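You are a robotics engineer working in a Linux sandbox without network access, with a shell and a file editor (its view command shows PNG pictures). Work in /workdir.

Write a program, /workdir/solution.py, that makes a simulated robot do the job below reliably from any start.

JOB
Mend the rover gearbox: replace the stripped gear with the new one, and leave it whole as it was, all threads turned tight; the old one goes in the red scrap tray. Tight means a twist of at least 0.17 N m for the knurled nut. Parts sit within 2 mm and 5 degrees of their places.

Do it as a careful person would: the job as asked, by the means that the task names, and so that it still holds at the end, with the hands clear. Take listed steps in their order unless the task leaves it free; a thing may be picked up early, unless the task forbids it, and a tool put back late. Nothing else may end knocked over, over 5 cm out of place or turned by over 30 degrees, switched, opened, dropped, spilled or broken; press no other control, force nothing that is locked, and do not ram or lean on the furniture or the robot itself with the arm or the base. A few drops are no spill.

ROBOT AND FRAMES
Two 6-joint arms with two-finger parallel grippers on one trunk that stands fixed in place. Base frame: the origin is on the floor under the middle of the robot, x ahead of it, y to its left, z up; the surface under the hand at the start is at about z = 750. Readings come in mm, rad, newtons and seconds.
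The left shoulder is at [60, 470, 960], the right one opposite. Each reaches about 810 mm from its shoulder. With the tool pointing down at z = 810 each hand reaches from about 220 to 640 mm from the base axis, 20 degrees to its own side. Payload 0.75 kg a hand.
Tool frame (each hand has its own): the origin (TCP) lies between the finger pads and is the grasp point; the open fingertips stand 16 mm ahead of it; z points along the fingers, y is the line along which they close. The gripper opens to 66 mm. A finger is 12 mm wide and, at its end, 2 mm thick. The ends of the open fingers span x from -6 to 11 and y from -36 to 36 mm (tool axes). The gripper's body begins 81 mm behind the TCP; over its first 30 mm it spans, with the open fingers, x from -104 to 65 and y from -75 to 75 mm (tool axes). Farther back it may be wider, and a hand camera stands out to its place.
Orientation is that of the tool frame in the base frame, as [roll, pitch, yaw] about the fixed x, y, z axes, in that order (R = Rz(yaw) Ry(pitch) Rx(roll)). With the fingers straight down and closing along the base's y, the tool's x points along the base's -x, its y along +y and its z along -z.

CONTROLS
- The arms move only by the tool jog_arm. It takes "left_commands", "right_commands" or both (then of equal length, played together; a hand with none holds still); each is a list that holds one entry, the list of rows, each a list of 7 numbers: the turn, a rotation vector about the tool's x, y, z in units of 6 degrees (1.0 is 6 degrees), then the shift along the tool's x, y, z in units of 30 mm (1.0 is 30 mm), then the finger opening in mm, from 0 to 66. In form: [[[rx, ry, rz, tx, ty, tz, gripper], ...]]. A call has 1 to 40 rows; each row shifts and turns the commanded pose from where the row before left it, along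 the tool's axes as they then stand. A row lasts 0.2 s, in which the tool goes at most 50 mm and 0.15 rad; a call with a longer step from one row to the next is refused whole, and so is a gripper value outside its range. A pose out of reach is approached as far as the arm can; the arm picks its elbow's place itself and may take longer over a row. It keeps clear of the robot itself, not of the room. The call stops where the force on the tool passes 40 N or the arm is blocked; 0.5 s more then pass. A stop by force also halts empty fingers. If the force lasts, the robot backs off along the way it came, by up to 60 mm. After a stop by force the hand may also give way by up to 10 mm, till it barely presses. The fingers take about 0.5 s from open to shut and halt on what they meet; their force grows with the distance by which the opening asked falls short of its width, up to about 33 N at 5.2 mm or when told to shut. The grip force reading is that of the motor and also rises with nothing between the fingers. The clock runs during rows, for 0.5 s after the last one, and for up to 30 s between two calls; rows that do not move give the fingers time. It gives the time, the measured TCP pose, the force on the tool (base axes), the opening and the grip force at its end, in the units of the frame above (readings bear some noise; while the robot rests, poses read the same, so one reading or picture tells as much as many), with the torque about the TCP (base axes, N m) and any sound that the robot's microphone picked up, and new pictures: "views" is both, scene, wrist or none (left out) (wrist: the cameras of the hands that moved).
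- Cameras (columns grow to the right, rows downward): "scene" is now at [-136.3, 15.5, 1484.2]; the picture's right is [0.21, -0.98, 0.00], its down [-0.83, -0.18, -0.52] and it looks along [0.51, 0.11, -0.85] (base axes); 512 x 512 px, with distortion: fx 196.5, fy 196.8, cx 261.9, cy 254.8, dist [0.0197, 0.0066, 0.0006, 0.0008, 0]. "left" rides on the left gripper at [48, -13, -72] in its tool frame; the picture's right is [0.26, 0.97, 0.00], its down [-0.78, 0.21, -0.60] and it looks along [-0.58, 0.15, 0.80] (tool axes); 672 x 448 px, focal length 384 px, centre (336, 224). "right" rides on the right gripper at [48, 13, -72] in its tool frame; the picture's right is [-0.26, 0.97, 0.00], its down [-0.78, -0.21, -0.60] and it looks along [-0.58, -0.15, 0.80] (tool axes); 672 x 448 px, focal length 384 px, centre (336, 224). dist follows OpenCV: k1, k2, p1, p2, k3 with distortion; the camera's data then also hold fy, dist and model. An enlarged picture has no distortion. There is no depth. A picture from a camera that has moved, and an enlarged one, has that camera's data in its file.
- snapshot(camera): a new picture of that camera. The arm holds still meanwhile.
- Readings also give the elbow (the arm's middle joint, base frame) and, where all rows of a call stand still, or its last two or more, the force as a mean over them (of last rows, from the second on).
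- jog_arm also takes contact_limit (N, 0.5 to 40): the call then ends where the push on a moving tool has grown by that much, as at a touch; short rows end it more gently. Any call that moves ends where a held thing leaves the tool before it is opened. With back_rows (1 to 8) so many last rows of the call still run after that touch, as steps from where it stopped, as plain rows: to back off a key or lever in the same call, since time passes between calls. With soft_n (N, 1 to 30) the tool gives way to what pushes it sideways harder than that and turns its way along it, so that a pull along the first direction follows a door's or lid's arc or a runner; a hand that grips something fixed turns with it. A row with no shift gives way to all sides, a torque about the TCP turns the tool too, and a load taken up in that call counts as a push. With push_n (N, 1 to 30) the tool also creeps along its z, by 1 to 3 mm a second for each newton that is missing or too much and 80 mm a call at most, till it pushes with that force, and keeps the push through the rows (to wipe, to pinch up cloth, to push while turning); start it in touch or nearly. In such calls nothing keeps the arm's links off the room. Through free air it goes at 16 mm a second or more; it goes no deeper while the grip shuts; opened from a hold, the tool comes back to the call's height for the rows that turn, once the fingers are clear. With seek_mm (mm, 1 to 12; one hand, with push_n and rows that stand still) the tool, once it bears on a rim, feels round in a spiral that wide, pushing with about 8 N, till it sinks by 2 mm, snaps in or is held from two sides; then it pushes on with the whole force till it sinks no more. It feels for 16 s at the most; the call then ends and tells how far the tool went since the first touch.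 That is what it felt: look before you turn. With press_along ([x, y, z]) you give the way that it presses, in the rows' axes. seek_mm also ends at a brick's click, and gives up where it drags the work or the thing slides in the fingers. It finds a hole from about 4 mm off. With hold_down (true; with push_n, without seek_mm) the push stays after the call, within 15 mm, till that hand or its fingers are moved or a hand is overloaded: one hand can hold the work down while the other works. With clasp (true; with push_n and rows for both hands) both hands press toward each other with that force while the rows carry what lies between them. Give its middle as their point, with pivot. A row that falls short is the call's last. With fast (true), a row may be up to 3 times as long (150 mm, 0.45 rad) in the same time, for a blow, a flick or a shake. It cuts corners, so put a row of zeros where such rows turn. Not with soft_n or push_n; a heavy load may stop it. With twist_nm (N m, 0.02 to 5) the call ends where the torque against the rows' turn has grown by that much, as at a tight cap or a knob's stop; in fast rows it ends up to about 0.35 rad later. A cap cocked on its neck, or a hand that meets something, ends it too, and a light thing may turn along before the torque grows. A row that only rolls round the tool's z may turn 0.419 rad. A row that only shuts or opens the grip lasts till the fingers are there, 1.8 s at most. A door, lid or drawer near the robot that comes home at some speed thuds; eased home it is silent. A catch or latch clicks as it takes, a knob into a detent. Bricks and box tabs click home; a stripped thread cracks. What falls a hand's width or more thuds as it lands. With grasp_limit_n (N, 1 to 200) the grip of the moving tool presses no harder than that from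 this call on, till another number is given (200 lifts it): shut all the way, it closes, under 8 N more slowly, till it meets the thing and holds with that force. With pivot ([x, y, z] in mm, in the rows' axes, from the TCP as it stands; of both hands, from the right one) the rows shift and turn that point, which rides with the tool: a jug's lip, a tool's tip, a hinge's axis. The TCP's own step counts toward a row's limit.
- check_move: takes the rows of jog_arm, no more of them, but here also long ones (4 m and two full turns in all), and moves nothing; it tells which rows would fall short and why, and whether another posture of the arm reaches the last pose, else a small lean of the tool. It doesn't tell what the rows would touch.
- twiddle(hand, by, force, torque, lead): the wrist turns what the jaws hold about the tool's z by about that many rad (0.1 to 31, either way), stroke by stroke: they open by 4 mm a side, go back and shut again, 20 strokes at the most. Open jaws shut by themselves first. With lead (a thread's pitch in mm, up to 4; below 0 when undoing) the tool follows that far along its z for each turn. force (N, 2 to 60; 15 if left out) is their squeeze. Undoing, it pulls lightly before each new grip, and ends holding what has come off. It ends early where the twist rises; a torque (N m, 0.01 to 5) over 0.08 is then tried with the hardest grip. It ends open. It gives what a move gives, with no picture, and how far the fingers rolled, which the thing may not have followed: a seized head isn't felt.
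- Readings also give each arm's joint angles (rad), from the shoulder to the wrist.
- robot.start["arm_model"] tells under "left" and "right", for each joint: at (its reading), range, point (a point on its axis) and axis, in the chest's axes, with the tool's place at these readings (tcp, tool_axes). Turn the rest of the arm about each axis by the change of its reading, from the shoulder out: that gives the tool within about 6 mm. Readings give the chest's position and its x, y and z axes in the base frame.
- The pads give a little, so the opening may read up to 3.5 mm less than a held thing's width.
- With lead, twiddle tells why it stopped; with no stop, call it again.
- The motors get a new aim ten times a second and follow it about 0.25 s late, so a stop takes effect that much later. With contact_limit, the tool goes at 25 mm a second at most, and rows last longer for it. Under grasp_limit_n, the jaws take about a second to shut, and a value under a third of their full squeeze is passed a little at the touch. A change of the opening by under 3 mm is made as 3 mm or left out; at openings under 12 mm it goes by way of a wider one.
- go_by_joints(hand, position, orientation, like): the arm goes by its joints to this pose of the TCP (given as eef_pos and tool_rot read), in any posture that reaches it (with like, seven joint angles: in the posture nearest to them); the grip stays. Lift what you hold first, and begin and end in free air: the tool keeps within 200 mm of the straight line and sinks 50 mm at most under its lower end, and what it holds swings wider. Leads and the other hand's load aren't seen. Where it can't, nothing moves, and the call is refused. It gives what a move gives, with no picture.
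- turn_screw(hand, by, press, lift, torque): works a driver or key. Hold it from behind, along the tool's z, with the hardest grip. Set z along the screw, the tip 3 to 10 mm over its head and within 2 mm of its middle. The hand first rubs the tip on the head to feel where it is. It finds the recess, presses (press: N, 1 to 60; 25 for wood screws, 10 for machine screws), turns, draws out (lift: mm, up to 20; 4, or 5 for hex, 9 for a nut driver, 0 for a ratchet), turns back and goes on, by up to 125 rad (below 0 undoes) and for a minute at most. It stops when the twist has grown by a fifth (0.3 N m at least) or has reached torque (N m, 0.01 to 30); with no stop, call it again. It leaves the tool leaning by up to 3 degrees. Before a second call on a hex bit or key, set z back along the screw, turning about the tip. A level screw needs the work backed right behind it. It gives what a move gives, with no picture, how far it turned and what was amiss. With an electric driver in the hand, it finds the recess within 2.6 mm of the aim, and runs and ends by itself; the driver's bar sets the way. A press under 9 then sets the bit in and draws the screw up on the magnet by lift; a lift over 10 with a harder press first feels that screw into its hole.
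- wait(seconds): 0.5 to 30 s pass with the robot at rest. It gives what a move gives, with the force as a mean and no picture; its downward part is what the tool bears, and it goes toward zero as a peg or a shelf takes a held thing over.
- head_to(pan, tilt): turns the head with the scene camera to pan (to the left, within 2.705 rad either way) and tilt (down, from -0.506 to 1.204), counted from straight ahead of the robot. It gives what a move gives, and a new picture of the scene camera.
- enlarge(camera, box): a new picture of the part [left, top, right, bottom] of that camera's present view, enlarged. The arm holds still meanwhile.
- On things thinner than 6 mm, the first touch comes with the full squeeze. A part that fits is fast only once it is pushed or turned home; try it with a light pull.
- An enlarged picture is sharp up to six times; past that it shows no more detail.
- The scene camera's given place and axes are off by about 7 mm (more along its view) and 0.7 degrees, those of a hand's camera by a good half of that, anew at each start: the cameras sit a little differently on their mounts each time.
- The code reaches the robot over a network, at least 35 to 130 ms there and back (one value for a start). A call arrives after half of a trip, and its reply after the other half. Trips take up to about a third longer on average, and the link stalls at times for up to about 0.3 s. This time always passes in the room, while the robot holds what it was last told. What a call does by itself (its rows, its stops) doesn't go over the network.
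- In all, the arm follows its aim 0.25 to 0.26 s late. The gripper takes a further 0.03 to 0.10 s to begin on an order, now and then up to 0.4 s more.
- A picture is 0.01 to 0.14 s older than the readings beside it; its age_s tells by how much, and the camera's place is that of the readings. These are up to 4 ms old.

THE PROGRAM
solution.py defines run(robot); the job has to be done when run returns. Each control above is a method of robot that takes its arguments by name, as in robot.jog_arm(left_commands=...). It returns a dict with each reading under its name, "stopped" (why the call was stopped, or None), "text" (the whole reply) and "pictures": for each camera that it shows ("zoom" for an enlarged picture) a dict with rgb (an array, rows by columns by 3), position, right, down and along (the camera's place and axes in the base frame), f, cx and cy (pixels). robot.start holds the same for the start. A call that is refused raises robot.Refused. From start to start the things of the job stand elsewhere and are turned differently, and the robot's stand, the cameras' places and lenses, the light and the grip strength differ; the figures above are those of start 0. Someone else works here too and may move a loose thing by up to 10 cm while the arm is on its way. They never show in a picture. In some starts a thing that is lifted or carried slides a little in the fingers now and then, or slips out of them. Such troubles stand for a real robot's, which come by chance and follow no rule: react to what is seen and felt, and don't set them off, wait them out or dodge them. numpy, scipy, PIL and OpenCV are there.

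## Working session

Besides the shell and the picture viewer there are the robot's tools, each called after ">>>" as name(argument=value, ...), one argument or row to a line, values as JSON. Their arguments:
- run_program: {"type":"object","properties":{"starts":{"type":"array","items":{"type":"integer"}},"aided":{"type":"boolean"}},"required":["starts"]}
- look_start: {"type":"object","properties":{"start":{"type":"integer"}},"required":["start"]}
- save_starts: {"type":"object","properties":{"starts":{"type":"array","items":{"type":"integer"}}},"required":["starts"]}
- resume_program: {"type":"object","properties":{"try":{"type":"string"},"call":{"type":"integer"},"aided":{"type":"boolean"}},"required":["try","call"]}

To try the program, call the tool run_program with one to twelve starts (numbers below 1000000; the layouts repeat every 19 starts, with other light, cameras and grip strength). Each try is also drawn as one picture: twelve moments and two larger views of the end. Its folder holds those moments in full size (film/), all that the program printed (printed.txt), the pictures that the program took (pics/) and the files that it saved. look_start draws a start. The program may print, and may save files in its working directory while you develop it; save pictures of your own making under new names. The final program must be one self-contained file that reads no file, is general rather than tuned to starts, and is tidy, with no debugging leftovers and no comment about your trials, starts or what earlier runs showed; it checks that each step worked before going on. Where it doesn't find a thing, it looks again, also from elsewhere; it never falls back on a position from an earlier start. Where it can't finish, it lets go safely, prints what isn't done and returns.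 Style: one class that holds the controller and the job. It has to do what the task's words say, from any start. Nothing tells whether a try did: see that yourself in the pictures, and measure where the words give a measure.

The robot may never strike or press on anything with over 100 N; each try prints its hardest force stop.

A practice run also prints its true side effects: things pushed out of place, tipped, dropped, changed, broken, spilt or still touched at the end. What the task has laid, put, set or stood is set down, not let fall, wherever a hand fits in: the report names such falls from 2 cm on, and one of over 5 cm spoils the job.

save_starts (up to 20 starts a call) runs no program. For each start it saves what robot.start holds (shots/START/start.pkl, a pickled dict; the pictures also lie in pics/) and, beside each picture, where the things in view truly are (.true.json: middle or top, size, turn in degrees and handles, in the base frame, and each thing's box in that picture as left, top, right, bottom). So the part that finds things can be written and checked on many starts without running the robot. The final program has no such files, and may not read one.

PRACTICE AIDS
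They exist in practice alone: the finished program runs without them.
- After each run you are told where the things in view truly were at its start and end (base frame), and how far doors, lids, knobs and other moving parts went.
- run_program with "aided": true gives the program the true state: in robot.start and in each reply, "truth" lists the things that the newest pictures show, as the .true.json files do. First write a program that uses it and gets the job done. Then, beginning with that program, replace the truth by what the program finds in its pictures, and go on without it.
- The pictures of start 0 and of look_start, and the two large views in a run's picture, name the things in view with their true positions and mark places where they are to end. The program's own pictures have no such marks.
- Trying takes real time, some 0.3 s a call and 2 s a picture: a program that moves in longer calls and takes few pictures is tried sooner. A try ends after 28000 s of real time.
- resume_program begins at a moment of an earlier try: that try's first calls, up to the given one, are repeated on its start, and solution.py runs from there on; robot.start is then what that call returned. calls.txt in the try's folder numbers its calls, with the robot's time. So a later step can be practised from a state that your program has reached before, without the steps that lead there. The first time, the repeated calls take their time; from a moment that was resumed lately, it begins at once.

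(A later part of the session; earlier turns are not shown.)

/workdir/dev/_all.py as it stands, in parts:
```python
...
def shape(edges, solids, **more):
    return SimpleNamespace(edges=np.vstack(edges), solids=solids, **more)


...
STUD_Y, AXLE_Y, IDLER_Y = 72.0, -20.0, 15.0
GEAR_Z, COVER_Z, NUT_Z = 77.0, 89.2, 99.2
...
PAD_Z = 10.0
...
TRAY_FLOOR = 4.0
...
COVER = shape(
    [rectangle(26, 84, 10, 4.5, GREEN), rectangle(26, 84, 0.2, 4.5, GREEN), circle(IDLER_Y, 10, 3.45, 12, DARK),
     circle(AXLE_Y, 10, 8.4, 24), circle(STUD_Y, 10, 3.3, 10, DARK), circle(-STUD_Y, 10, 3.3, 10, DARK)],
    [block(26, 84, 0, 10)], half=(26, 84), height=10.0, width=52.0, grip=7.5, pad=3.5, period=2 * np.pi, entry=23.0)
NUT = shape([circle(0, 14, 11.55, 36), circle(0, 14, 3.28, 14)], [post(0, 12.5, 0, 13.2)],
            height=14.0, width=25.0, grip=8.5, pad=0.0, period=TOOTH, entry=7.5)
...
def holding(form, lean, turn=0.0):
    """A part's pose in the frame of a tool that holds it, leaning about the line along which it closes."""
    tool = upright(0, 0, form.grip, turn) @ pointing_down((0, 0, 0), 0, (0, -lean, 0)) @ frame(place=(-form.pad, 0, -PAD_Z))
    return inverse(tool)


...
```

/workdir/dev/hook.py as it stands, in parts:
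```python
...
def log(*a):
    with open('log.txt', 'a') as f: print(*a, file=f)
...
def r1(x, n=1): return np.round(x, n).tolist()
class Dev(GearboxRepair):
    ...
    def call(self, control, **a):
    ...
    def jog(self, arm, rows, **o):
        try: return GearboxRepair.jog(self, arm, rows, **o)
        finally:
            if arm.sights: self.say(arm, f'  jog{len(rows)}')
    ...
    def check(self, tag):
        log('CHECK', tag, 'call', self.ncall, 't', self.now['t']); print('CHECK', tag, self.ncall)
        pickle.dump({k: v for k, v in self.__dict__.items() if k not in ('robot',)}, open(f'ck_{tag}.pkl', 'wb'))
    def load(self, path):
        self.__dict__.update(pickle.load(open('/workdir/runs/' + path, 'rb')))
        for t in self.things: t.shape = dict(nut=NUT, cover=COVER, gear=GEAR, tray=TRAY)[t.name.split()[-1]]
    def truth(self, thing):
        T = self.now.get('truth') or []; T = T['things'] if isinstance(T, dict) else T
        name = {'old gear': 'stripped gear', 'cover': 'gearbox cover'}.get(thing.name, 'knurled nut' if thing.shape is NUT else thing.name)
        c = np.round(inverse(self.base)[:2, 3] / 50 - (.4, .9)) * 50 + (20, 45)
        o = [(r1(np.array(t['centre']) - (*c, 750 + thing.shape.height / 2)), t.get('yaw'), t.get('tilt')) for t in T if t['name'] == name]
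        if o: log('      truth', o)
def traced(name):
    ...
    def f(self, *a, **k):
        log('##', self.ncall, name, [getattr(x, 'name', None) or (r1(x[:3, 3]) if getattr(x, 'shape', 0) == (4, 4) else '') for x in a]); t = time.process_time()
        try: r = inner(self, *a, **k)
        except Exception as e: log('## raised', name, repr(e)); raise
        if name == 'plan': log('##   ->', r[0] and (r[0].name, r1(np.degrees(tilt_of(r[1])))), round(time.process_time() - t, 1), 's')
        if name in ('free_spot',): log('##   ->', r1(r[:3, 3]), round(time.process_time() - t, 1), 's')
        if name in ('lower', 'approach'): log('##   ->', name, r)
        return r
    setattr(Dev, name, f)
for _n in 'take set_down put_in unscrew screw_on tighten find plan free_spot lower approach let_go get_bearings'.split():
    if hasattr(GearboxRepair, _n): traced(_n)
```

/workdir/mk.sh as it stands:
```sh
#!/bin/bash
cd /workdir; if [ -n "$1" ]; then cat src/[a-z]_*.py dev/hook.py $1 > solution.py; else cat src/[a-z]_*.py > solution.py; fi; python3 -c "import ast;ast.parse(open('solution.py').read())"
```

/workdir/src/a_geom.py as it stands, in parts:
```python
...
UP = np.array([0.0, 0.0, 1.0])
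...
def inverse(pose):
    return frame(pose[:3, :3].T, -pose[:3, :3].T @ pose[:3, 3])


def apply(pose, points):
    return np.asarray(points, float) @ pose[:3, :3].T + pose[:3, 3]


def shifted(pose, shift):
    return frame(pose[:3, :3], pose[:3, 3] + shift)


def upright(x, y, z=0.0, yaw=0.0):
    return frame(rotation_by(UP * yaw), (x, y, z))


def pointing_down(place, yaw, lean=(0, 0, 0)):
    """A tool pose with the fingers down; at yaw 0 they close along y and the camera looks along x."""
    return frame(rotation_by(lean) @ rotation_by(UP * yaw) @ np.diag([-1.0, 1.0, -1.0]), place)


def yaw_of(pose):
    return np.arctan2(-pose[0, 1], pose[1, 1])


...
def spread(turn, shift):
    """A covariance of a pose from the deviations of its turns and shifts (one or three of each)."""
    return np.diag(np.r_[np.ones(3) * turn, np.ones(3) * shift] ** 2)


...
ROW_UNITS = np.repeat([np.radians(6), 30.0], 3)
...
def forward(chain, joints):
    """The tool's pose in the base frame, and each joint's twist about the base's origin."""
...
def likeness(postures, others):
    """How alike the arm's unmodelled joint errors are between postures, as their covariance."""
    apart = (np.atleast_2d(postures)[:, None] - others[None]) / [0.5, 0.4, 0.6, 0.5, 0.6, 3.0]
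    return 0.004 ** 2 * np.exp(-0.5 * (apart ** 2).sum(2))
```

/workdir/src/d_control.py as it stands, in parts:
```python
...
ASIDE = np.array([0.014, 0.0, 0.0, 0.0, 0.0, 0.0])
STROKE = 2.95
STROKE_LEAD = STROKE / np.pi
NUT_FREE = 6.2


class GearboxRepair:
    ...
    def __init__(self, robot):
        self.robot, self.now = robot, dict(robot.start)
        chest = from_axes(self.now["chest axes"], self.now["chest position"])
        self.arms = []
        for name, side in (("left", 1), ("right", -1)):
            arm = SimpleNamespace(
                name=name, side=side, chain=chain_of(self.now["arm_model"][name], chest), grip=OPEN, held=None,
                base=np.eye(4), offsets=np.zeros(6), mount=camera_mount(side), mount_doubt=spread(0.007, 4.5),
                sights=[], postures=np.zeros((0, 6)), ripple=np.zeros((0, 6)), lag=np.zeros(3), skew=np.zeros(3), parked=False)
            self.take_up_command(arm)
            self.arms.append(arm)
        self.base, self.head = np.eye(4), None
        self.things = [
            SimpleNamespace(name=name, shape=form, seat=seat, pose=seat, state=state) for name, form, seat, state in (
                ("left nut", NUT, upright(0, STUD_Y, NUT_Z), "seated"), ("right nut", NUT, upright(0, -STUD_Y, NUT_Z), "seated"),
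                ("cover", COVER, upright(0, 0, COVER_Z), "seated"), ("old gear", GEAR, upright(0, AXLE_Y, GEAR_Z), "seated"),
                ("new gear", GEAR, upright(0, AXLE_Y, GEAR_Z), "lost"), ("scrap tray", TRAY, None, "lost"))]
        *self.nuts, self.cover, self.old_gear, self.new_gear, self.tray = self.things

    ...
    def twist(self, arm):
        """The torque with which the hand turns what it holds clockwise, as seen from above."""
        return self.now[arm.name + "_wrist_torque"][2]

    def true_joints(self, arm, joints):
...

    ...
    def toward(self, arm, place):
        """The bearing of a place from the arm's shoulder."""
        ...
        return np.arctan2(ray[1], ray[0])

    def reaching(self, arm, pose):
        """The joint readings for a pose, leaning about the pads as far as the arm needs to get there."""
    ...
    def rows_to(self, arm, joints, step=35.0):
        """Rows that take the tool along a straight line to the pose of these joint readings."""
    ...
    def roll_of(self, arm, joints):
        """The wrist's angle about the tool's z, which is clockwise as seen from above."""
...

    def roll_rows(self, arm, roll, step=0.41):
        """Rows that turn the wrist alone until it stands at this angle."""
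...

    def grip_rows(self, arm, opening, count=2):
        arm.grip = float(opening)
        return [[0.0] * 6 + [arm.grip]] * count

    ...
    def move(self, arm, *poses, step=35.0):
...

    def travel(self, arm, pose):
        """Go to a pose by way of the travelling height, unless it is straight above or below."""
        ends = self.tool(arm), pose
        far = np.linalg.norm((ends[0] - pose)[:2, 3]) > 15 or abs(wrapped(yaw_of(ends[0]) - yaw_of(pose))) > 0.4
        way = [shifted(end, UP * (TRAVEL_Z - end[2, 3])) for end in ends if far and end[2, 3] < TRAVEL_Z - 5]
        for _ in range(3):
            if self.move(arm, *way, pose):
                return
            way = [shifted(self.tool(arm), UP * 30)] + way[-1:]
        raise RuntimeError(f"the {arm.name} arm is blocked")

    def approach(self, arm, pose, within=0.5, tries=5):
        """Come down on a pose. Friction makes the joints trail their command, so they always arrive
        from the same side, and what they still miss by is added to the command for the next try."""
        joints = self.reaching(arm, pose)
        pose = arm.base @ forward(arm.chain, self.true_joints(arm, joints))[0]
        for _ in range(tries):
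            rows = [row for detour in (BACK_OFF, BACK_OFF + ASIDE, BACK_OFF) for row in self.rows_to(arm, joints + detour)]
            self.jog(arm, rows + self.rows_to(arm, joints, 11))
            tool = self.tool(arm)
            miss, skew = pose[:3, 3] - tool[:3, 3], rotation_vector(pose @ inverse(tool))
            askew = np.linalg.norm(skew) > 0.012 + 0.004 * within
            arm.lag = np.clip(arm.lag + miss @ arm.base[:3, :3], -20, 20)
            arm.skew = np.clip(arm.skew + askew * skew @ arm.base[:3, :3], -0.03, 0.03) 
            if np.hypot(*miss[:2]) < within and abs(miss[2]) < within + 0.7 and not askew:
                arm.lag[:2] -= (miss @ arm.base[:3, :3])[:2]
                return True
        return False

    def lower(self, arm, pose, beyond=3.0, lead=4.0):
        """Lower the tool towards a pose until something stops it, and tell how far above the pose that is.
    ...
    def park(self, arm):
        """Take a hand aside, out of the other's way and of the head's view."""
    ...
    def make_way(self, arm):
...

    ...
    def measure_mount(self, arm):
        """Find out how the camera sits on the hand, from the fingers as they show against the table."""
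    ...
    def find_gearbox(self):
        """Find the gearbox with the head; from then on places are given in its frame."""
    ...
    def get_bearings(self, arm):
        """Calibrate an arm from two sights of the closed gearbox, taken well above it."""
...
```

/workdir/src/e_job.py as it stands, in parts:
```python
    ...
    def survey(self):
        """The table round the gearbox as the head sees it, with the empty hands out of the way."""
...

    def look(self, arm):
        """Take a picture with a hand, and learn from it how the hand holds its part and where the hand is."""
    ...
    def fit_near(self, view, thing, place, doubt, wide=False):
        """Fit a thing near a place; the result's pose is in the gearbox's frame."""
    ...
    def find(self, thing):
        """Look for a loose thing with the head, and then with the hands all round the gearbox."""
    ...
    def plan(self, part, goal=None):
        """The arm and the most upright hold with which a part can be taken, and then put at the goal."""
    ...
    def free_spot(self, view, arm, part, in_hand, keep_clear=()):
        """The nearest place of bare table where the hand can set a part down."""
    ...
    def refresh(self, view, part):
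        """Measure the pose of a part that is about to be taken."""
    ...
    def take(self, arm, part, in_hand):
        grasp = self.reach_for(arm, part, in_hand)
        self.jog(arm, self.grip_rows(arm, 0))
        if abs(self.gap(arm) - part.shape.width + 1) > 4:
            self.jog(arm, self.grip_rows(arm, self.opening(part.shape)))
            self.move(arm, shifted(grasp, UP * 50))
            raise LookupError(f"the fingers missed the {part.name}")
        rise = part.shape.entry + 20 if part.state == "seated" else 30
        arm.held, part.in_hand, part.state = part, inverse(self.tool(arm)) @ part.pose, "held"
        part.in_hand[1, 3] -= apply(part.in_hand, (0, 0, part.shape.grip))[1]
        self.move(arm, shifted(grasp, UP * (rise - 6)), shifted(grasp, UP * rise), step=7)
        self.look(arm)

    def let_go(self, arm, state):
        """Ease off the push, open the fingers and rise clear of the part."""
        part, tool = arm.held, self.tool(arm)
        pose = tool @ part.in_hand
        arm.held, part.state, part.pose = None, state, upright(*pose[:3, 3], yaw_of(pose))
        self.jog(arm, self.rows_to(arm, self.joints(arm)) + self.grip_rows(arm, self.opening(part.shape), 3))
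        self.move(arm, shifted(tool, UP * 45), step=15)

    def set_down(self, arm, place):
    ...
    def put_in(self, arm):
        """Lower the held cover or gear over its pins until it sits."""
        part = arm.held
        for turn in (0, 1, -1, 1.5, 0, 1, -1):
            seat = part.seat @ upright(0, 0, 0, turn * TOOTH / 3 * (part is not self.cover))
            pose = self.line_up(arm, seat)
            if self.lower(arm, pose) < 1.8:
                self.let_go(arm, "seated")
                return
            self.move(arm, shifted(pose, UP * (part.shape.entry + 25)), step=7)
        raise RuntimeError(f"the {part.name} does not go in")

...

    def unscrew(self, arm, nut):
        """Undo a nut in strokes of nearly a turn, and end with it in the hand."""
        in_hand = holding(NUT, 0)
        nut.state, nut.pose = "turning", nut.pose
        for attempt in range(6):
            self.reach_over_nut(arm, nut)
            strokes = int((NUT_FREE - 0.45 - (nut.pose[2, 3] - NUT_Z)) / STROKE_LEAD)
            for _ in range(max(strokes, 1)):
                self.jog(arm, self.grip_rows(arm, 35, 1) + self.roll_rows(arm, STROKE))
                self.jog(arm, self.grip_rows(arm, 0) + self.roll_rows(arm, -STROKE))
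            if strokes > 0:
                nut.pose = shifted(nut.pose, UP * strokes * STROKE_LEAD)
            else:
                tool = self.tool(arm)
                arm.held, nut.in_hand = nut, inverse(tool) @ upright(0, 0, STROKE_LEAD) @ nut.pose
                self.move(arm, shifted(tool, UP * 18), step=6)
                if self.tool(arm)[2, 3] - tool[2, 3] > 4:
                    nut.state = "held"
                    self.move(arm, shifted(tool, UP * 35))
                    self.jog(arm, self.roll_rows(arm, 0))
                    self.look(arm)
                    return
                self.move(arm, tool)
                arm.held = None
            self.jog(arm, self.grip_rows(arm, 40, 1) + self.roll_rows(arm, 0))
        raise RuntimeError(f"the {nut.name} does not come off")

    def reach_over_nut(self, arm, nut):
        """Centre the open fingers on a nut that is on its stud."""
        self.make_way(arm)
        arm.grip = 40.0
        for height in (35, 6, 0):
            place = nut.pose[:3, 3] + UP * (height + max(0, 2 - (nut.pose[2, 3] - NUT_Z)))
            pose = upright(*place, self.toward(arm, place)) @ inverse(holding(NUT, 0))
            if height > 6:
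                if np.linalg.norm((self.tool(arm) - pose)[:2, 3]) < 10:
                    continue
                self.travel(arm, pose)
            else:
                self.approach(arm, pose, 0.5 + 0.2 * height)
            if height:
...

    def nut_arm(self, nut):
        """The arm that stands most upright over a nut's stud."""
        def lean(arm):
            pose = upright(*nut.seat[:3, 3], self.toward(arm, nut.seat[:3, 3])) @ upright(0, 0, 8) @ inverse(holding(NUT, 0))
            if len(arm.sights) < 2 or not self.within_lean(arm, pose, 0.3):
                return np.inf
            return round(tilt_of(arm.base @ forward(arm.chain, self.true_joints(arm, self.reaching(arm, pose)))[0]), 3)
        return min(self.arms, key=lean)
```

```bash
cd /workdir; python3 - <<'E'
import re
def sub(path, old, new):
    s=open(path).read(); assert s.count(old)==1,(path,old,s.count(old)); open(path,'w').write(s.replace(old,new))
sub('src/a_geom.py','''    apart = (np.atleast_2d(postures)[:, None] - others[None]) / [0.5, 0.4, 0.6, 0.5, 0.6, 3.0]
''','''    apart = 2 * np.sin((np.atleast_2d(postures)[:, None] - others[None]) / 2) / [0.5, 0.4, 0.6, 0.5, 0.6, 3.0]
''')
sub('src/d_control.py','''STROKE = 2.95
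STROKE_LEAD = STROKE / np.pi
NUT_FREE = 6.2
''','''SLACK = np.array([0.0, -0.021, -0.018, 0.0, 0.006, 0.0])
STROKE = 2.95
STROKE_LEAD = STROKE / np.pi
NUT_FREE_Z = NUT_Z + 6.0
''')
sub('src/d_control.py','''    def grip_rows(self''','''    def nudge_rows(self, arm, shift):
        shift = shift @ arm.base[:3, :3]
        arm.command = shifted(arm.command, shift)
        return [[0.0, 0.0, 0.0, *(shift @ arm.command[:3, :3] / ROW_UNITS[3:]).tolist(), arm.grip]]

    def grip_rows(self''')
sub('src/d_control.py','''    def travel(self''','''    def lift(self, arm, height, step=7.0):
        """Rise straight up from where the tool is, and tell how far it got. The command first takes up the joints' slack."""
        tool = self.tool(arm)
        joints = [self.reaching(arm, shifted(tool, UP * rise)) + SLACK for rise in (0, height)]
        self.jog(arm, self.rows_to(arm, joints[0]) + self.rows_to(arm, joints[1], step))
        return self.tool(arm)[2, 3] - tool[2, 3]

    def travel(self''')
sub('src/d_control.py','''-0.03, 0.03) \n''','''-0.03, 0.03)\n''')
sub('src/e_job.py','''        rise = part.shape.entry + 20 if part.state == "seated" else 30
''','''        rise = part.shape.entry + 8 if part.state == "seated" else 20
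''')
sub('src/e_job.py','''        self.move(arm, shifted(grasp, UP * (rise - 6)), shifted(grasp, UP * rise), step=7)
''','''        self.lift(arm, rise)
''')
sub('src/e_job.py','''        self.move(arm, shifted(tool, UP * 45), step=15)
''','''        self.lift(arm, 35, 15)
''')
sub('src/e_job.py','''            self.move(arm, shifted(pose, UP * (part.shape.entry + 25)), step=7)
''','''            self.lift(arm, pose[2, 3] + part.shape.entry + 10 - self.tool(arm)[2, 3])
''')
s=open('src/e_job.py').read()
a=s.index('    def unscrew(');b=s.index('    def nut_arm(')
s=s[:a]+'''    def unscrew(self, arm, nut):
        """Undo a nut in strokes, and end with it in the hand."""
        nut.state = "turning"
        for _ in range(5):
            self.reach_over_nut(arm, nut)
            for _ in range(max(1, int(np.ceil((NUT_FREE_Z - nut.pose[2, 3]) / STROKE_LEAD)))):
                self.wind_back(arm, nut, STROKE)
                self.jog(arm, self.grip_rows(arm, 0) + self.roll_rows(arm, -STROKE))
                nut.pose = upright(*nut.seat[:2, 3], min(NUT_FREE_Z, nut.pose[2, 3] + STROKE_LEAD))
            arm.held, nut.in_hand = nut, inverse(self.tool(arm)) @ nut.pose
            if self.lift(arm, 12, 4) > 6:
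                nut.state = "held"
                self.lift(arm, 15)
                self.jog(arm, self.roll_rows(arm, 0))
                self.look(arm)
                return
            arm.held = None
            self.jog(arm, self.rows_to(arm, self.joints(arm)) + self.grip_rows(arm, 40) + self.roll_rows(arm, 0))
        raise RuntimeError(f"the {nut.name} does not come off")

    def over_nut(self, arm, nut):
        """The tool pose with the fingers round a nut on its stud, and their tips clear of the cover."""
        place = nut.pose[:3, 3] + UP * np.clip(NUT_Z + 1.5 - nut.pose[2, 3], 0, 1.5)
        return upright(*place, self.toward(arm, place)) @ inverse(holding(NUT, 0))

    def reach_over_nut(self, arm, nut):
        """Centre the open fingers on a nut that is on its stud, a little high because the arm sags once the wrist turns."""
        self.make_way(arm)
        arm.grip, arm.drift = 40.0, np.zeros(3)
        if np.linalg.norm((self.tool(arm) - nut.pose)[:2, 3]) > 10:
            self.travel(arm, shifted(self.over_nut(arm, nut), UP * 35))
            self.refresh(self.look(arm), nut)
        self.approach(arm, shifted(self.over_nut(arm, nut), UP * 6), 1.7)
        self.refresh(self.look(arm), nut)
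        self.approach(arm, shifted(self.over_nut(arm, nut), UP * 3), 0.8)

    def wind_back(self, arm, nut, roll):
        """Turn the open fingers round a nut. That loosens the other joints, so the hand can be steered meanwhile."""
        self.jog(arm, self.grip_rows(arm, 35, 1) + self.nudge_rows(arm, -0.7 * arm.drift) + self.roll_rows(arm, roll))
        pads = [apply(pose, (0, 0, PAD_Z)) for pose in (self.tool(arm), self.over_nut(arm, nut))]
        arm.drift = np.clip(pads[0] - pads[1], -3, 3)

'''+s[b:]
open('src/e_job.py','w').write(s)
sub('src/d_control.py','skew=np.zeros(3), parked=False)','skew=np.zeros(3),\n                drift=np.zeros(3), parked=False)')
E
cat > dev/e4.py <<'E'
def which(robot):
    import glob
    for f in glob.glob('/workdir/shots/*/start.pkl'):
        if np.allclose(pickle.load(open(f, 'rb'))['left_joint angles'], robot.start['left_joint angles'], atol=.004): return int(f.split('/')[-2])
def nut_at(j, arm, nut):
    j.look(arm); p = j.tool(arm) @ nut.in_hand; log('   nut at', r1(p[:3, 3], 2), 'tilt', r1(np.degrees(p[:2, 2]))); return p
def screw_on(j, arm, strip=False):
    nut = arm.held; log('## screw_on', nut.name)
    def aim():
        pose = nut.seat @ inverse(nut.in_hand)
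        pose = nut.seat @ upright(0, 0, 6, j.toward(arm, nut.seat[:3, 3]) + 2.8 - yaw_of(pose)) @ inverse(nut.in_hand)
        got = arm.base @ forward(arm.chain, j.true_joints(arm, j.reaching(arm, shifted(pose, UP * 6))))[0]
        return shifted(got, nut.seat[:3, 3] + UP * 6 - (got @ nut.in_hand)[:3, 3])
    j.travel(arm, shifted(aim(), UP * 25)); j.look(arm)
    j.approach(arm, shifted(aim(), UP * 6), 1.5); j.look(arm)
    pose = aim(); j.approach(arm, shifted(pose, UP * 5), .4)
    j.check('over_' + nut.name[0])
    j.lower(arm, pose, 2); nut_at(j, arm, nut)
    for roll in (-2, -1, 0): j.jog(arm, j.roll_rows(arm, roll, .25))
    nut_at(j, arm, nut)
    for roll in (1, 2, STROKE): j.jog(arm, j.roll_rows(arm, roll, .25))
    p = nut_at(j, arm, nut); nut.pose = upright(*nut.seat[:2, 3], p[2, 3]); arm.held = None; nut.state = 'turning'; arm.drift = np.zeros(3)
    j.check('started_' + nut.name[0])
    for k in range(10):
        j.wind_back(arm, nut, 0)
        f = j.fit_near(j.look(arm), nut, nut.pose, spread(.02, 1.5))
        if not f.good: raise RuntimeError('nut gone')
        nut.pose = upright(*f.pose[:3, 3])
        j.jog(arm, j.roll_rows(arm, -STROKE))
        if f.pose[2, 3] > NUT_Z + 1.6:
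            j.jog(arm, j.grip_rows(arm, 0) + j.roll_rows(arm, STROKE)); nut.pose = shifted(nut.pose, -UP * .9)
            continue
        j.check('near_' + nut.name[0])
        j.jog(arm, j.grip_rows(arm, 0), grasp_limit_n=8); j.jog(arm, j.grip_rows(arm, 0, 3))
        for roll in np.linspace(-STROKE, STROKE, 13)[1:]:
            j.jog(arm, j.roll_rows(arm, roll))
            if j.twist(arm) > .15: break
        if j.twist(arm) > .15: break
        nut.pose = shifted(nut.pose, -UP * .9)
    j.look(arm); j.truth(nut)
    j.jog(arm, j.grip_rows(arm, 35, 1) + j.roll_rows(arm, -1), grasp_limit_n=200); j.jog(arm, j.grip_rows(arm, 0)); j.check('snug_' + nut.name[0])
    for k in range(40):
        j.jog(arm, j.roll_rows(arm, -1 + .03 * (k + 1))); log('      roll', round(j.roll_of(arm, j.joints(arm)), 3), 'cmd', round(-1 + .03 * (k + 1), 3), 'twist', j.twist(arm))
        if k % 4 == 3: j.call('snapshot', camera=arm.name); j.truth(nut)
        if j.twist(arm) > .35 and not strip: break
    j.look(arm); j.truth(nut)
    j.jog(arm, j.grip_rows(arm, 40, 2)); j.lift(arm, 30); nut.state = 'seated'
def again(j, part, step):
    for k in range(4):
        try:
            if part.state == 'lost': j.find(part)
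            return step()
        except LookupError as e:
            log('RETRY', e)
            if any(a.held for a in j.arms): raise
    raise RuntimeError('too many')
def run(robot):
    j = Dev(robot); L, R = j.arms; start = which(robot); log('start', start, os.getcwd())
    try:
        for a in j.arms: j.measure_mount(a)
        for a in j.arms: j.park(a)
        j.find_gearbox()
        for a in j.arms[::-1]: j.get_bearings(a)
        if start in (2, 7):
            for nut in j.nuts[::-1 if start == 2 else 1]:
                a = j.nut_arm(nut); j.unscrew(a, nut); j.check('held_' + nut.name[0]); screw_on(j, a, nut is j.nuts[0])
            return
        j.find(j.tray); j.find(j.new_gear); j.check('found')
        for nut in j.nuts:
            a = j.nut_arm(nut); v = j.survey()
            ca, ch = j.plan(j.cover); keep = [(j.free_spot(v, ca, j.cover, ch) @ upright(0, 0), COVER)]
            spot = j.free_spot(v, a, nut, holding(NUT, 0), keep)
            j.unscrew(a, nut); j.set_down(a, spot); j.check('off_' + nut.name[0])
        v = j.survey(); a, h = j.plan(j.cover); spot = j.free_spot(v, a, j.cover, h)
        j.take(a, j.cover, h); j.set_down(a, spot); j.check('open')
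        j.find(j.tray); goal = shifted(j.tray.pose, UP * TRAY_FLOOR)
        a, h = j.plan(j.old_gear, goal); j.take(a, j.old_gear, h)
        j.new_gear.seat = upright(0, AXLE_Y, GEAR_Z, yaw_of(j.old_gear.pose))
        j.set_down(a, goal); j.check('scrapped')
        j.make_way(L)
        for p, yaw in (((-10, 60, 160), -1.4), ((-50, 0, 150), -.3), ((-10, 5, 140), -.8)): j.travel(L, pointing_down(p, yaw)); j.look(L)
        def step():
            a, h = j.plan(j.new_gear, j.new_gear.seat); j.take(a, j.new_gear, h); j.check('gear_held'); j.put_in(a); j.refresh(j.look(a), j.new_gear)
        again(j, j.new_gear, step); j.check('gear')
        def step():
            a, h = j.plan(j.cover, j.cover.seat); j.take(a, j.cover, h); j.check('cover_held'); j.put_in(a); j.refresh(j.look(a), j.cover)
        again(j, j.cover, step); j.check('closed')
        for nut in j.nuts:
            a = j.nut_arm(nut)
            again(j, nut, lambda: j.take(a, nut, holding(NUT, 0))); j.check('held_' + nut.name[0]); screw_on(j, a); j.check('on_' + nut.name[0])
        j.survey()
    except Exception: log(traceback.format_exc()); print(traceback.format_exc()[-300:])
E
sed -i "s/lower approach let_go/lower approach lift let_go/; s/if name in ('lower', 'approach')/if name in ('lower', 'approach', 'lift')/" dev/hook.py
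./mk.sh dev/e4.py; ls shots | tr '\n' ' '
```

```text
0 1 10 11 12 13 14 15 16 17 18 2 3 4 5 6 7 8 9 
```

>>> run_program(
  starts=[3,17,2,7],
  aided=true,
)

```text
start 3: the program ran to its end; ended at 396 s after 247 calls; force stops 0; side effects: gb gear is still touched; picture: runs/014_start3/film.png
truly, at the start (base frame, mm): double gear middle [420.0, 110.0, 827.0], turned -90.0 degrees; new gear middle [329.0, 107.0, 767.0], turned -88.0 degrees; gearbox cover middle [420.0, 95.0, 844.0], turned -90.0 degrees; knurled nut middle [420.0, 167.0, 856.0], turned -90.0 degrees; knurled nut middle [420.0, 23.0, 856.0], turned -90.0 degrees; stripped gear middle [422.0, 75.0, 844.0], turned -90.0 degrees; red scrap tray top [458.0, -130.0, 754.0], turned -173.0 degrees; scrap tray middle [458.0, -130.0, 765.0], turned -173.0 degrees; red jumper lead middle [461.0, 296.0, 752.0]; leaflet middle [665.0, 102.0, 883.0], turned -93.0 degrees; black jumper lead middle [405.0, 540.0, 752.0]
truly, at the end (base frame, mm): double gear middle [420.0, 110.0, 827.0], turned -90.0 degrees; new gear middle [423.0, 73.0, 878.0], turned -110.0 degrees; gearbox cover middle [311.0, 274.0, 755.0], turned -89.0 degrees; knurled nut middle [407.0, 407.0, 757.0], turned -25.0 degrees; knurled nut middle [325.0, 431.0, 757.0], turned -40.0 degrees; stripped gear middle [473.0, -124.0, 771.0], turned -136.0 degrees; red scrap tray top [458.0, -130.0, 754.0], turned -173.0 degrees; leaflet middle [665.0, 102.0, 883.0], turned -93.0 degrees; scrap tray middle [458.0, -130.0, 765.0], turned -173.0 degrees; red jumper lead middle [461.0, 296.0, 752.0]
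CHECK found 17
CHECK off_l 56
CHECK off_r 94
CHECK open 117
CHECK scrapped 138
CHECK gear_held 158
                                       ~~~~~~~~^^^
  File "solution.py", line 1159, in f
    try: r = inner(self, *a, **k)
             ~~~~~^^^^^^^^^^^^^^^
  File "solution.py", line 1030, in put_in
    raise RuntimeError(f"the {part.name} does not go in")
RuntimeError: the new gear does not go in

start 17: the program ran to its end; ended at 288 s after 145 calls; force stops 0; side effects: none; picture: runs/014_start17/film.png
truly, at the start (base frame, mm): double gear middle [370.0, 10.0, 827.0], turned -90.0 degrees; new gear middle [231.0, 14.0, 767.0], turned 154.0 degrees; gearbox cover middle [370.0, -5.0, 844.0], turned -90.0 degrees; knurled nut middle [370.0, 67.0, 856.0], turned -90.0 degrees; knurled nut middle [370.0, -77.0, 856.0], turned -90.0 degrees; stripped gear middle [372.0, -25.0, 844.0], turned -90.0 degrees; red scrap tray top [361.0, -239.0, 754.0], turned -86.0 degrees; red jumper lead middle [411.0, 196.0, 752.0]; scrap tray middle [361.0, -239.0, 765.0], turned -86.0 degrees; leaflet middle [612.0, -30.0, 883.0], turned -91.0 degrees; black jumper lead middle [355.0, 440.0, 752.0]
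truly, at the end (base frame, mm): double gear middle [370.0, 10.0, 827.0], turned -90.0 degrees; new gear middle [231.0, 14.0, 767.0], turned 154.0 degrees; gearbox cover middle [290.0, 206.0, 755.0], turned -90.0 degrees; knurled nut middle [383.0, 317.0, 757.0], turned -87.0 degrees; knurled nut middle [277.0, -125.0, 757.0], turned 84.0 degrees; stripped gear middle [372.0, -241.0, 771.0], turned -89.0 degrees; red scrap tray top [361.0, -239.0, 754.0], turned -86.0 degrees; scrap tray middle [361.0, -239.0, 765.0], turned -86.0 degrees; black jumper lead middle [355.0, 440.0, 752.0]; leaflet middle [612.0, -30.0, 883.0], turned -91.0 degrees; red jumper lead middle [411.0, 196.0, 752.0]
CHECK found 17
CHECK off_l 55
CHECK off_r 97
CHECK open 122
     ~~~~~^^^^^^^^^^^^^^^
  File "solution.py", line 1018, in set_down
    self.refresh(self.look(arm), part)
    ~~~~~~~~~~~~^^^^^^^^^^^^^^^^^^^^^^
  File "solution.py", line 966, in refresh
    raise LookupError(f"the {part.name} is not where it was")
LookupError: the old gear is not where it was

start 2: the program ran to its end; ended at 150 s after 71 calls; force stops 0; side effects: none; picture: runs/014_start2/film.png
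truly, at the start (base frame, mm): double gear middle [470.0, 60.0, 827.0], turned -90.0 degrees; new gear middle [385.0, 124.0, 767.0], turned -119.0 degrees; gearbox cover middle [470.0, 45.0, 844.0], turned -90.0 degrees; knurled nut middle [470.0, 117.0, 856.0], turned -90.0 degrees; knurled nut middle [470.0, -27.0, 856.0], turned -90.0 degrees; stripped gear middle [472.0, 25.0, 844.0], turned -90.0 degrees; red scrap tray top [410.0, -140.0, 754.0], turned -122.0 degrees; scrap tray middle [410.0, -140.0, 765.0], turned -122.0 degrees; red jumper lead middle [511.0, 247.0, 752.0]; leaflet middle [671.0, -16.0, 883.0], turned -92.0 degrees
truly, at the end (base frame, mm): double gear middle [470.0, 60.0, 827.0], turned -90.0 degrees; new gear middle [385.0, 124.0, 767.0], turned -119.0 degrees; gearbox cover middle [470.0, 45.0, 844.0], turned -90.0 degrees; knurled nut middle [470.0, 117.0, 856.0], turned -90.0 degrees; knurled nut middle [470.0, -27.0, 861.0], turned 125.0 degrees; stripped gear middle [472.0, 25.0, 844.0], turned -90.0 degrees; red scrap tray top [410.0, -140.0, 754.0], turned -122.0 degrees; scrap tray middle [410.0, -140.0, 765.0], turned -122.0 degrees; leaflet middle [671.0, -16.0, 883.0], turned -92.0 degrees; red jumper lead middle [511.0, 247.0, 752.0]; black jumper lead middle [455.0, 490.0, 752.0]
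CHECK held_r 53
CHECK over_r 62
s, **o)
                ~~~~~~~~~~~~~~~~~^^^^^^^^^^^^^^^^^^^^^^
  File "solution.py", line 615, in jog
    self.lose(arm)
    ~~~~~~~~~^^^^^
  File "solution.py", line 621, in lose
    raise LookupError(f"the {part.name} slipped from the fingers")
LookupError: the right nut slipped from the fingers

start 7: the program ran to its end; ended at 436 s after 271 calls; force stops 0; side effects: none; picture: runs/014_start7/film.png
truly, at the start (base frame, mm): double gear middle [470.0, 110.0, 827.0], turned -90.0 degrees; new gear middle [346.0, 155.0, 767.0], turned -98.0 degrees; gearbox cover middle [470.0, 95.0, 844.0], turned -90.0 degrees; knurled nut middle [470.0, 167.0, 856.0], turned -90.0 degrees; knurled nut middle [470.0, 23.0, 856.0], turned -90.0 degrees; stripped gear middle [472.0, 75.0, 844.0], turned -90.0 degrees; red scrap tray top [395.0, -70.0, 754.0], turned 12.0 degrees; scrap tray middle [395.0, -70.0, 765.0], turned 12.0 degrees; red jumper lead middle [511.0, 297.0, 752.0]; leaflet middle [701.0, 57.0, 883.0], turned -95.0 degrees; black jumper lead middle [455.0, 540.0, 752.0]
truly, at the end (base frame, mm): double gear middle [470.0, 110.0, 827.0], turned -90.0 degrees; new gear middle [346.0, 155.0, 767.0], turned -98.0 degrees; gearbox cover middle [470.0, 95.0, 844.0], turned -90.0 degrees; knurled nut middle [470.0, 167.0, 856.0], turned 90.0 degrees; knurled nut middle [470.0, 23.0, 856.0], turned 58.0 degrees; stripped gear middle [472.0, 75.0, 844.0], turned -90.0 degrees; red scrap tray top [395.0, -70.0, 754.0], turned 12.0 degrees; scrap tray middle [395.0, -70.0, 765.0], turned 12.0 degrees; leaflet middle [701.0, 57.0, 883.0], turned -95.0 degrees; red jumper lead middle [511.0, 297.0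, 752.0]
CHECK held_l 39
CHECK over_l 48
CHECK started_l 59
CHECK near_l 78
CHECK near_l 95
CHECK snug_l 107
CHECK held_r 184
CHECK over_r 192
CHECK started_r 203
CHECK near_r 222
CHECK near_r 239
CHECK near_r 256
CHECK snug_r 266
```

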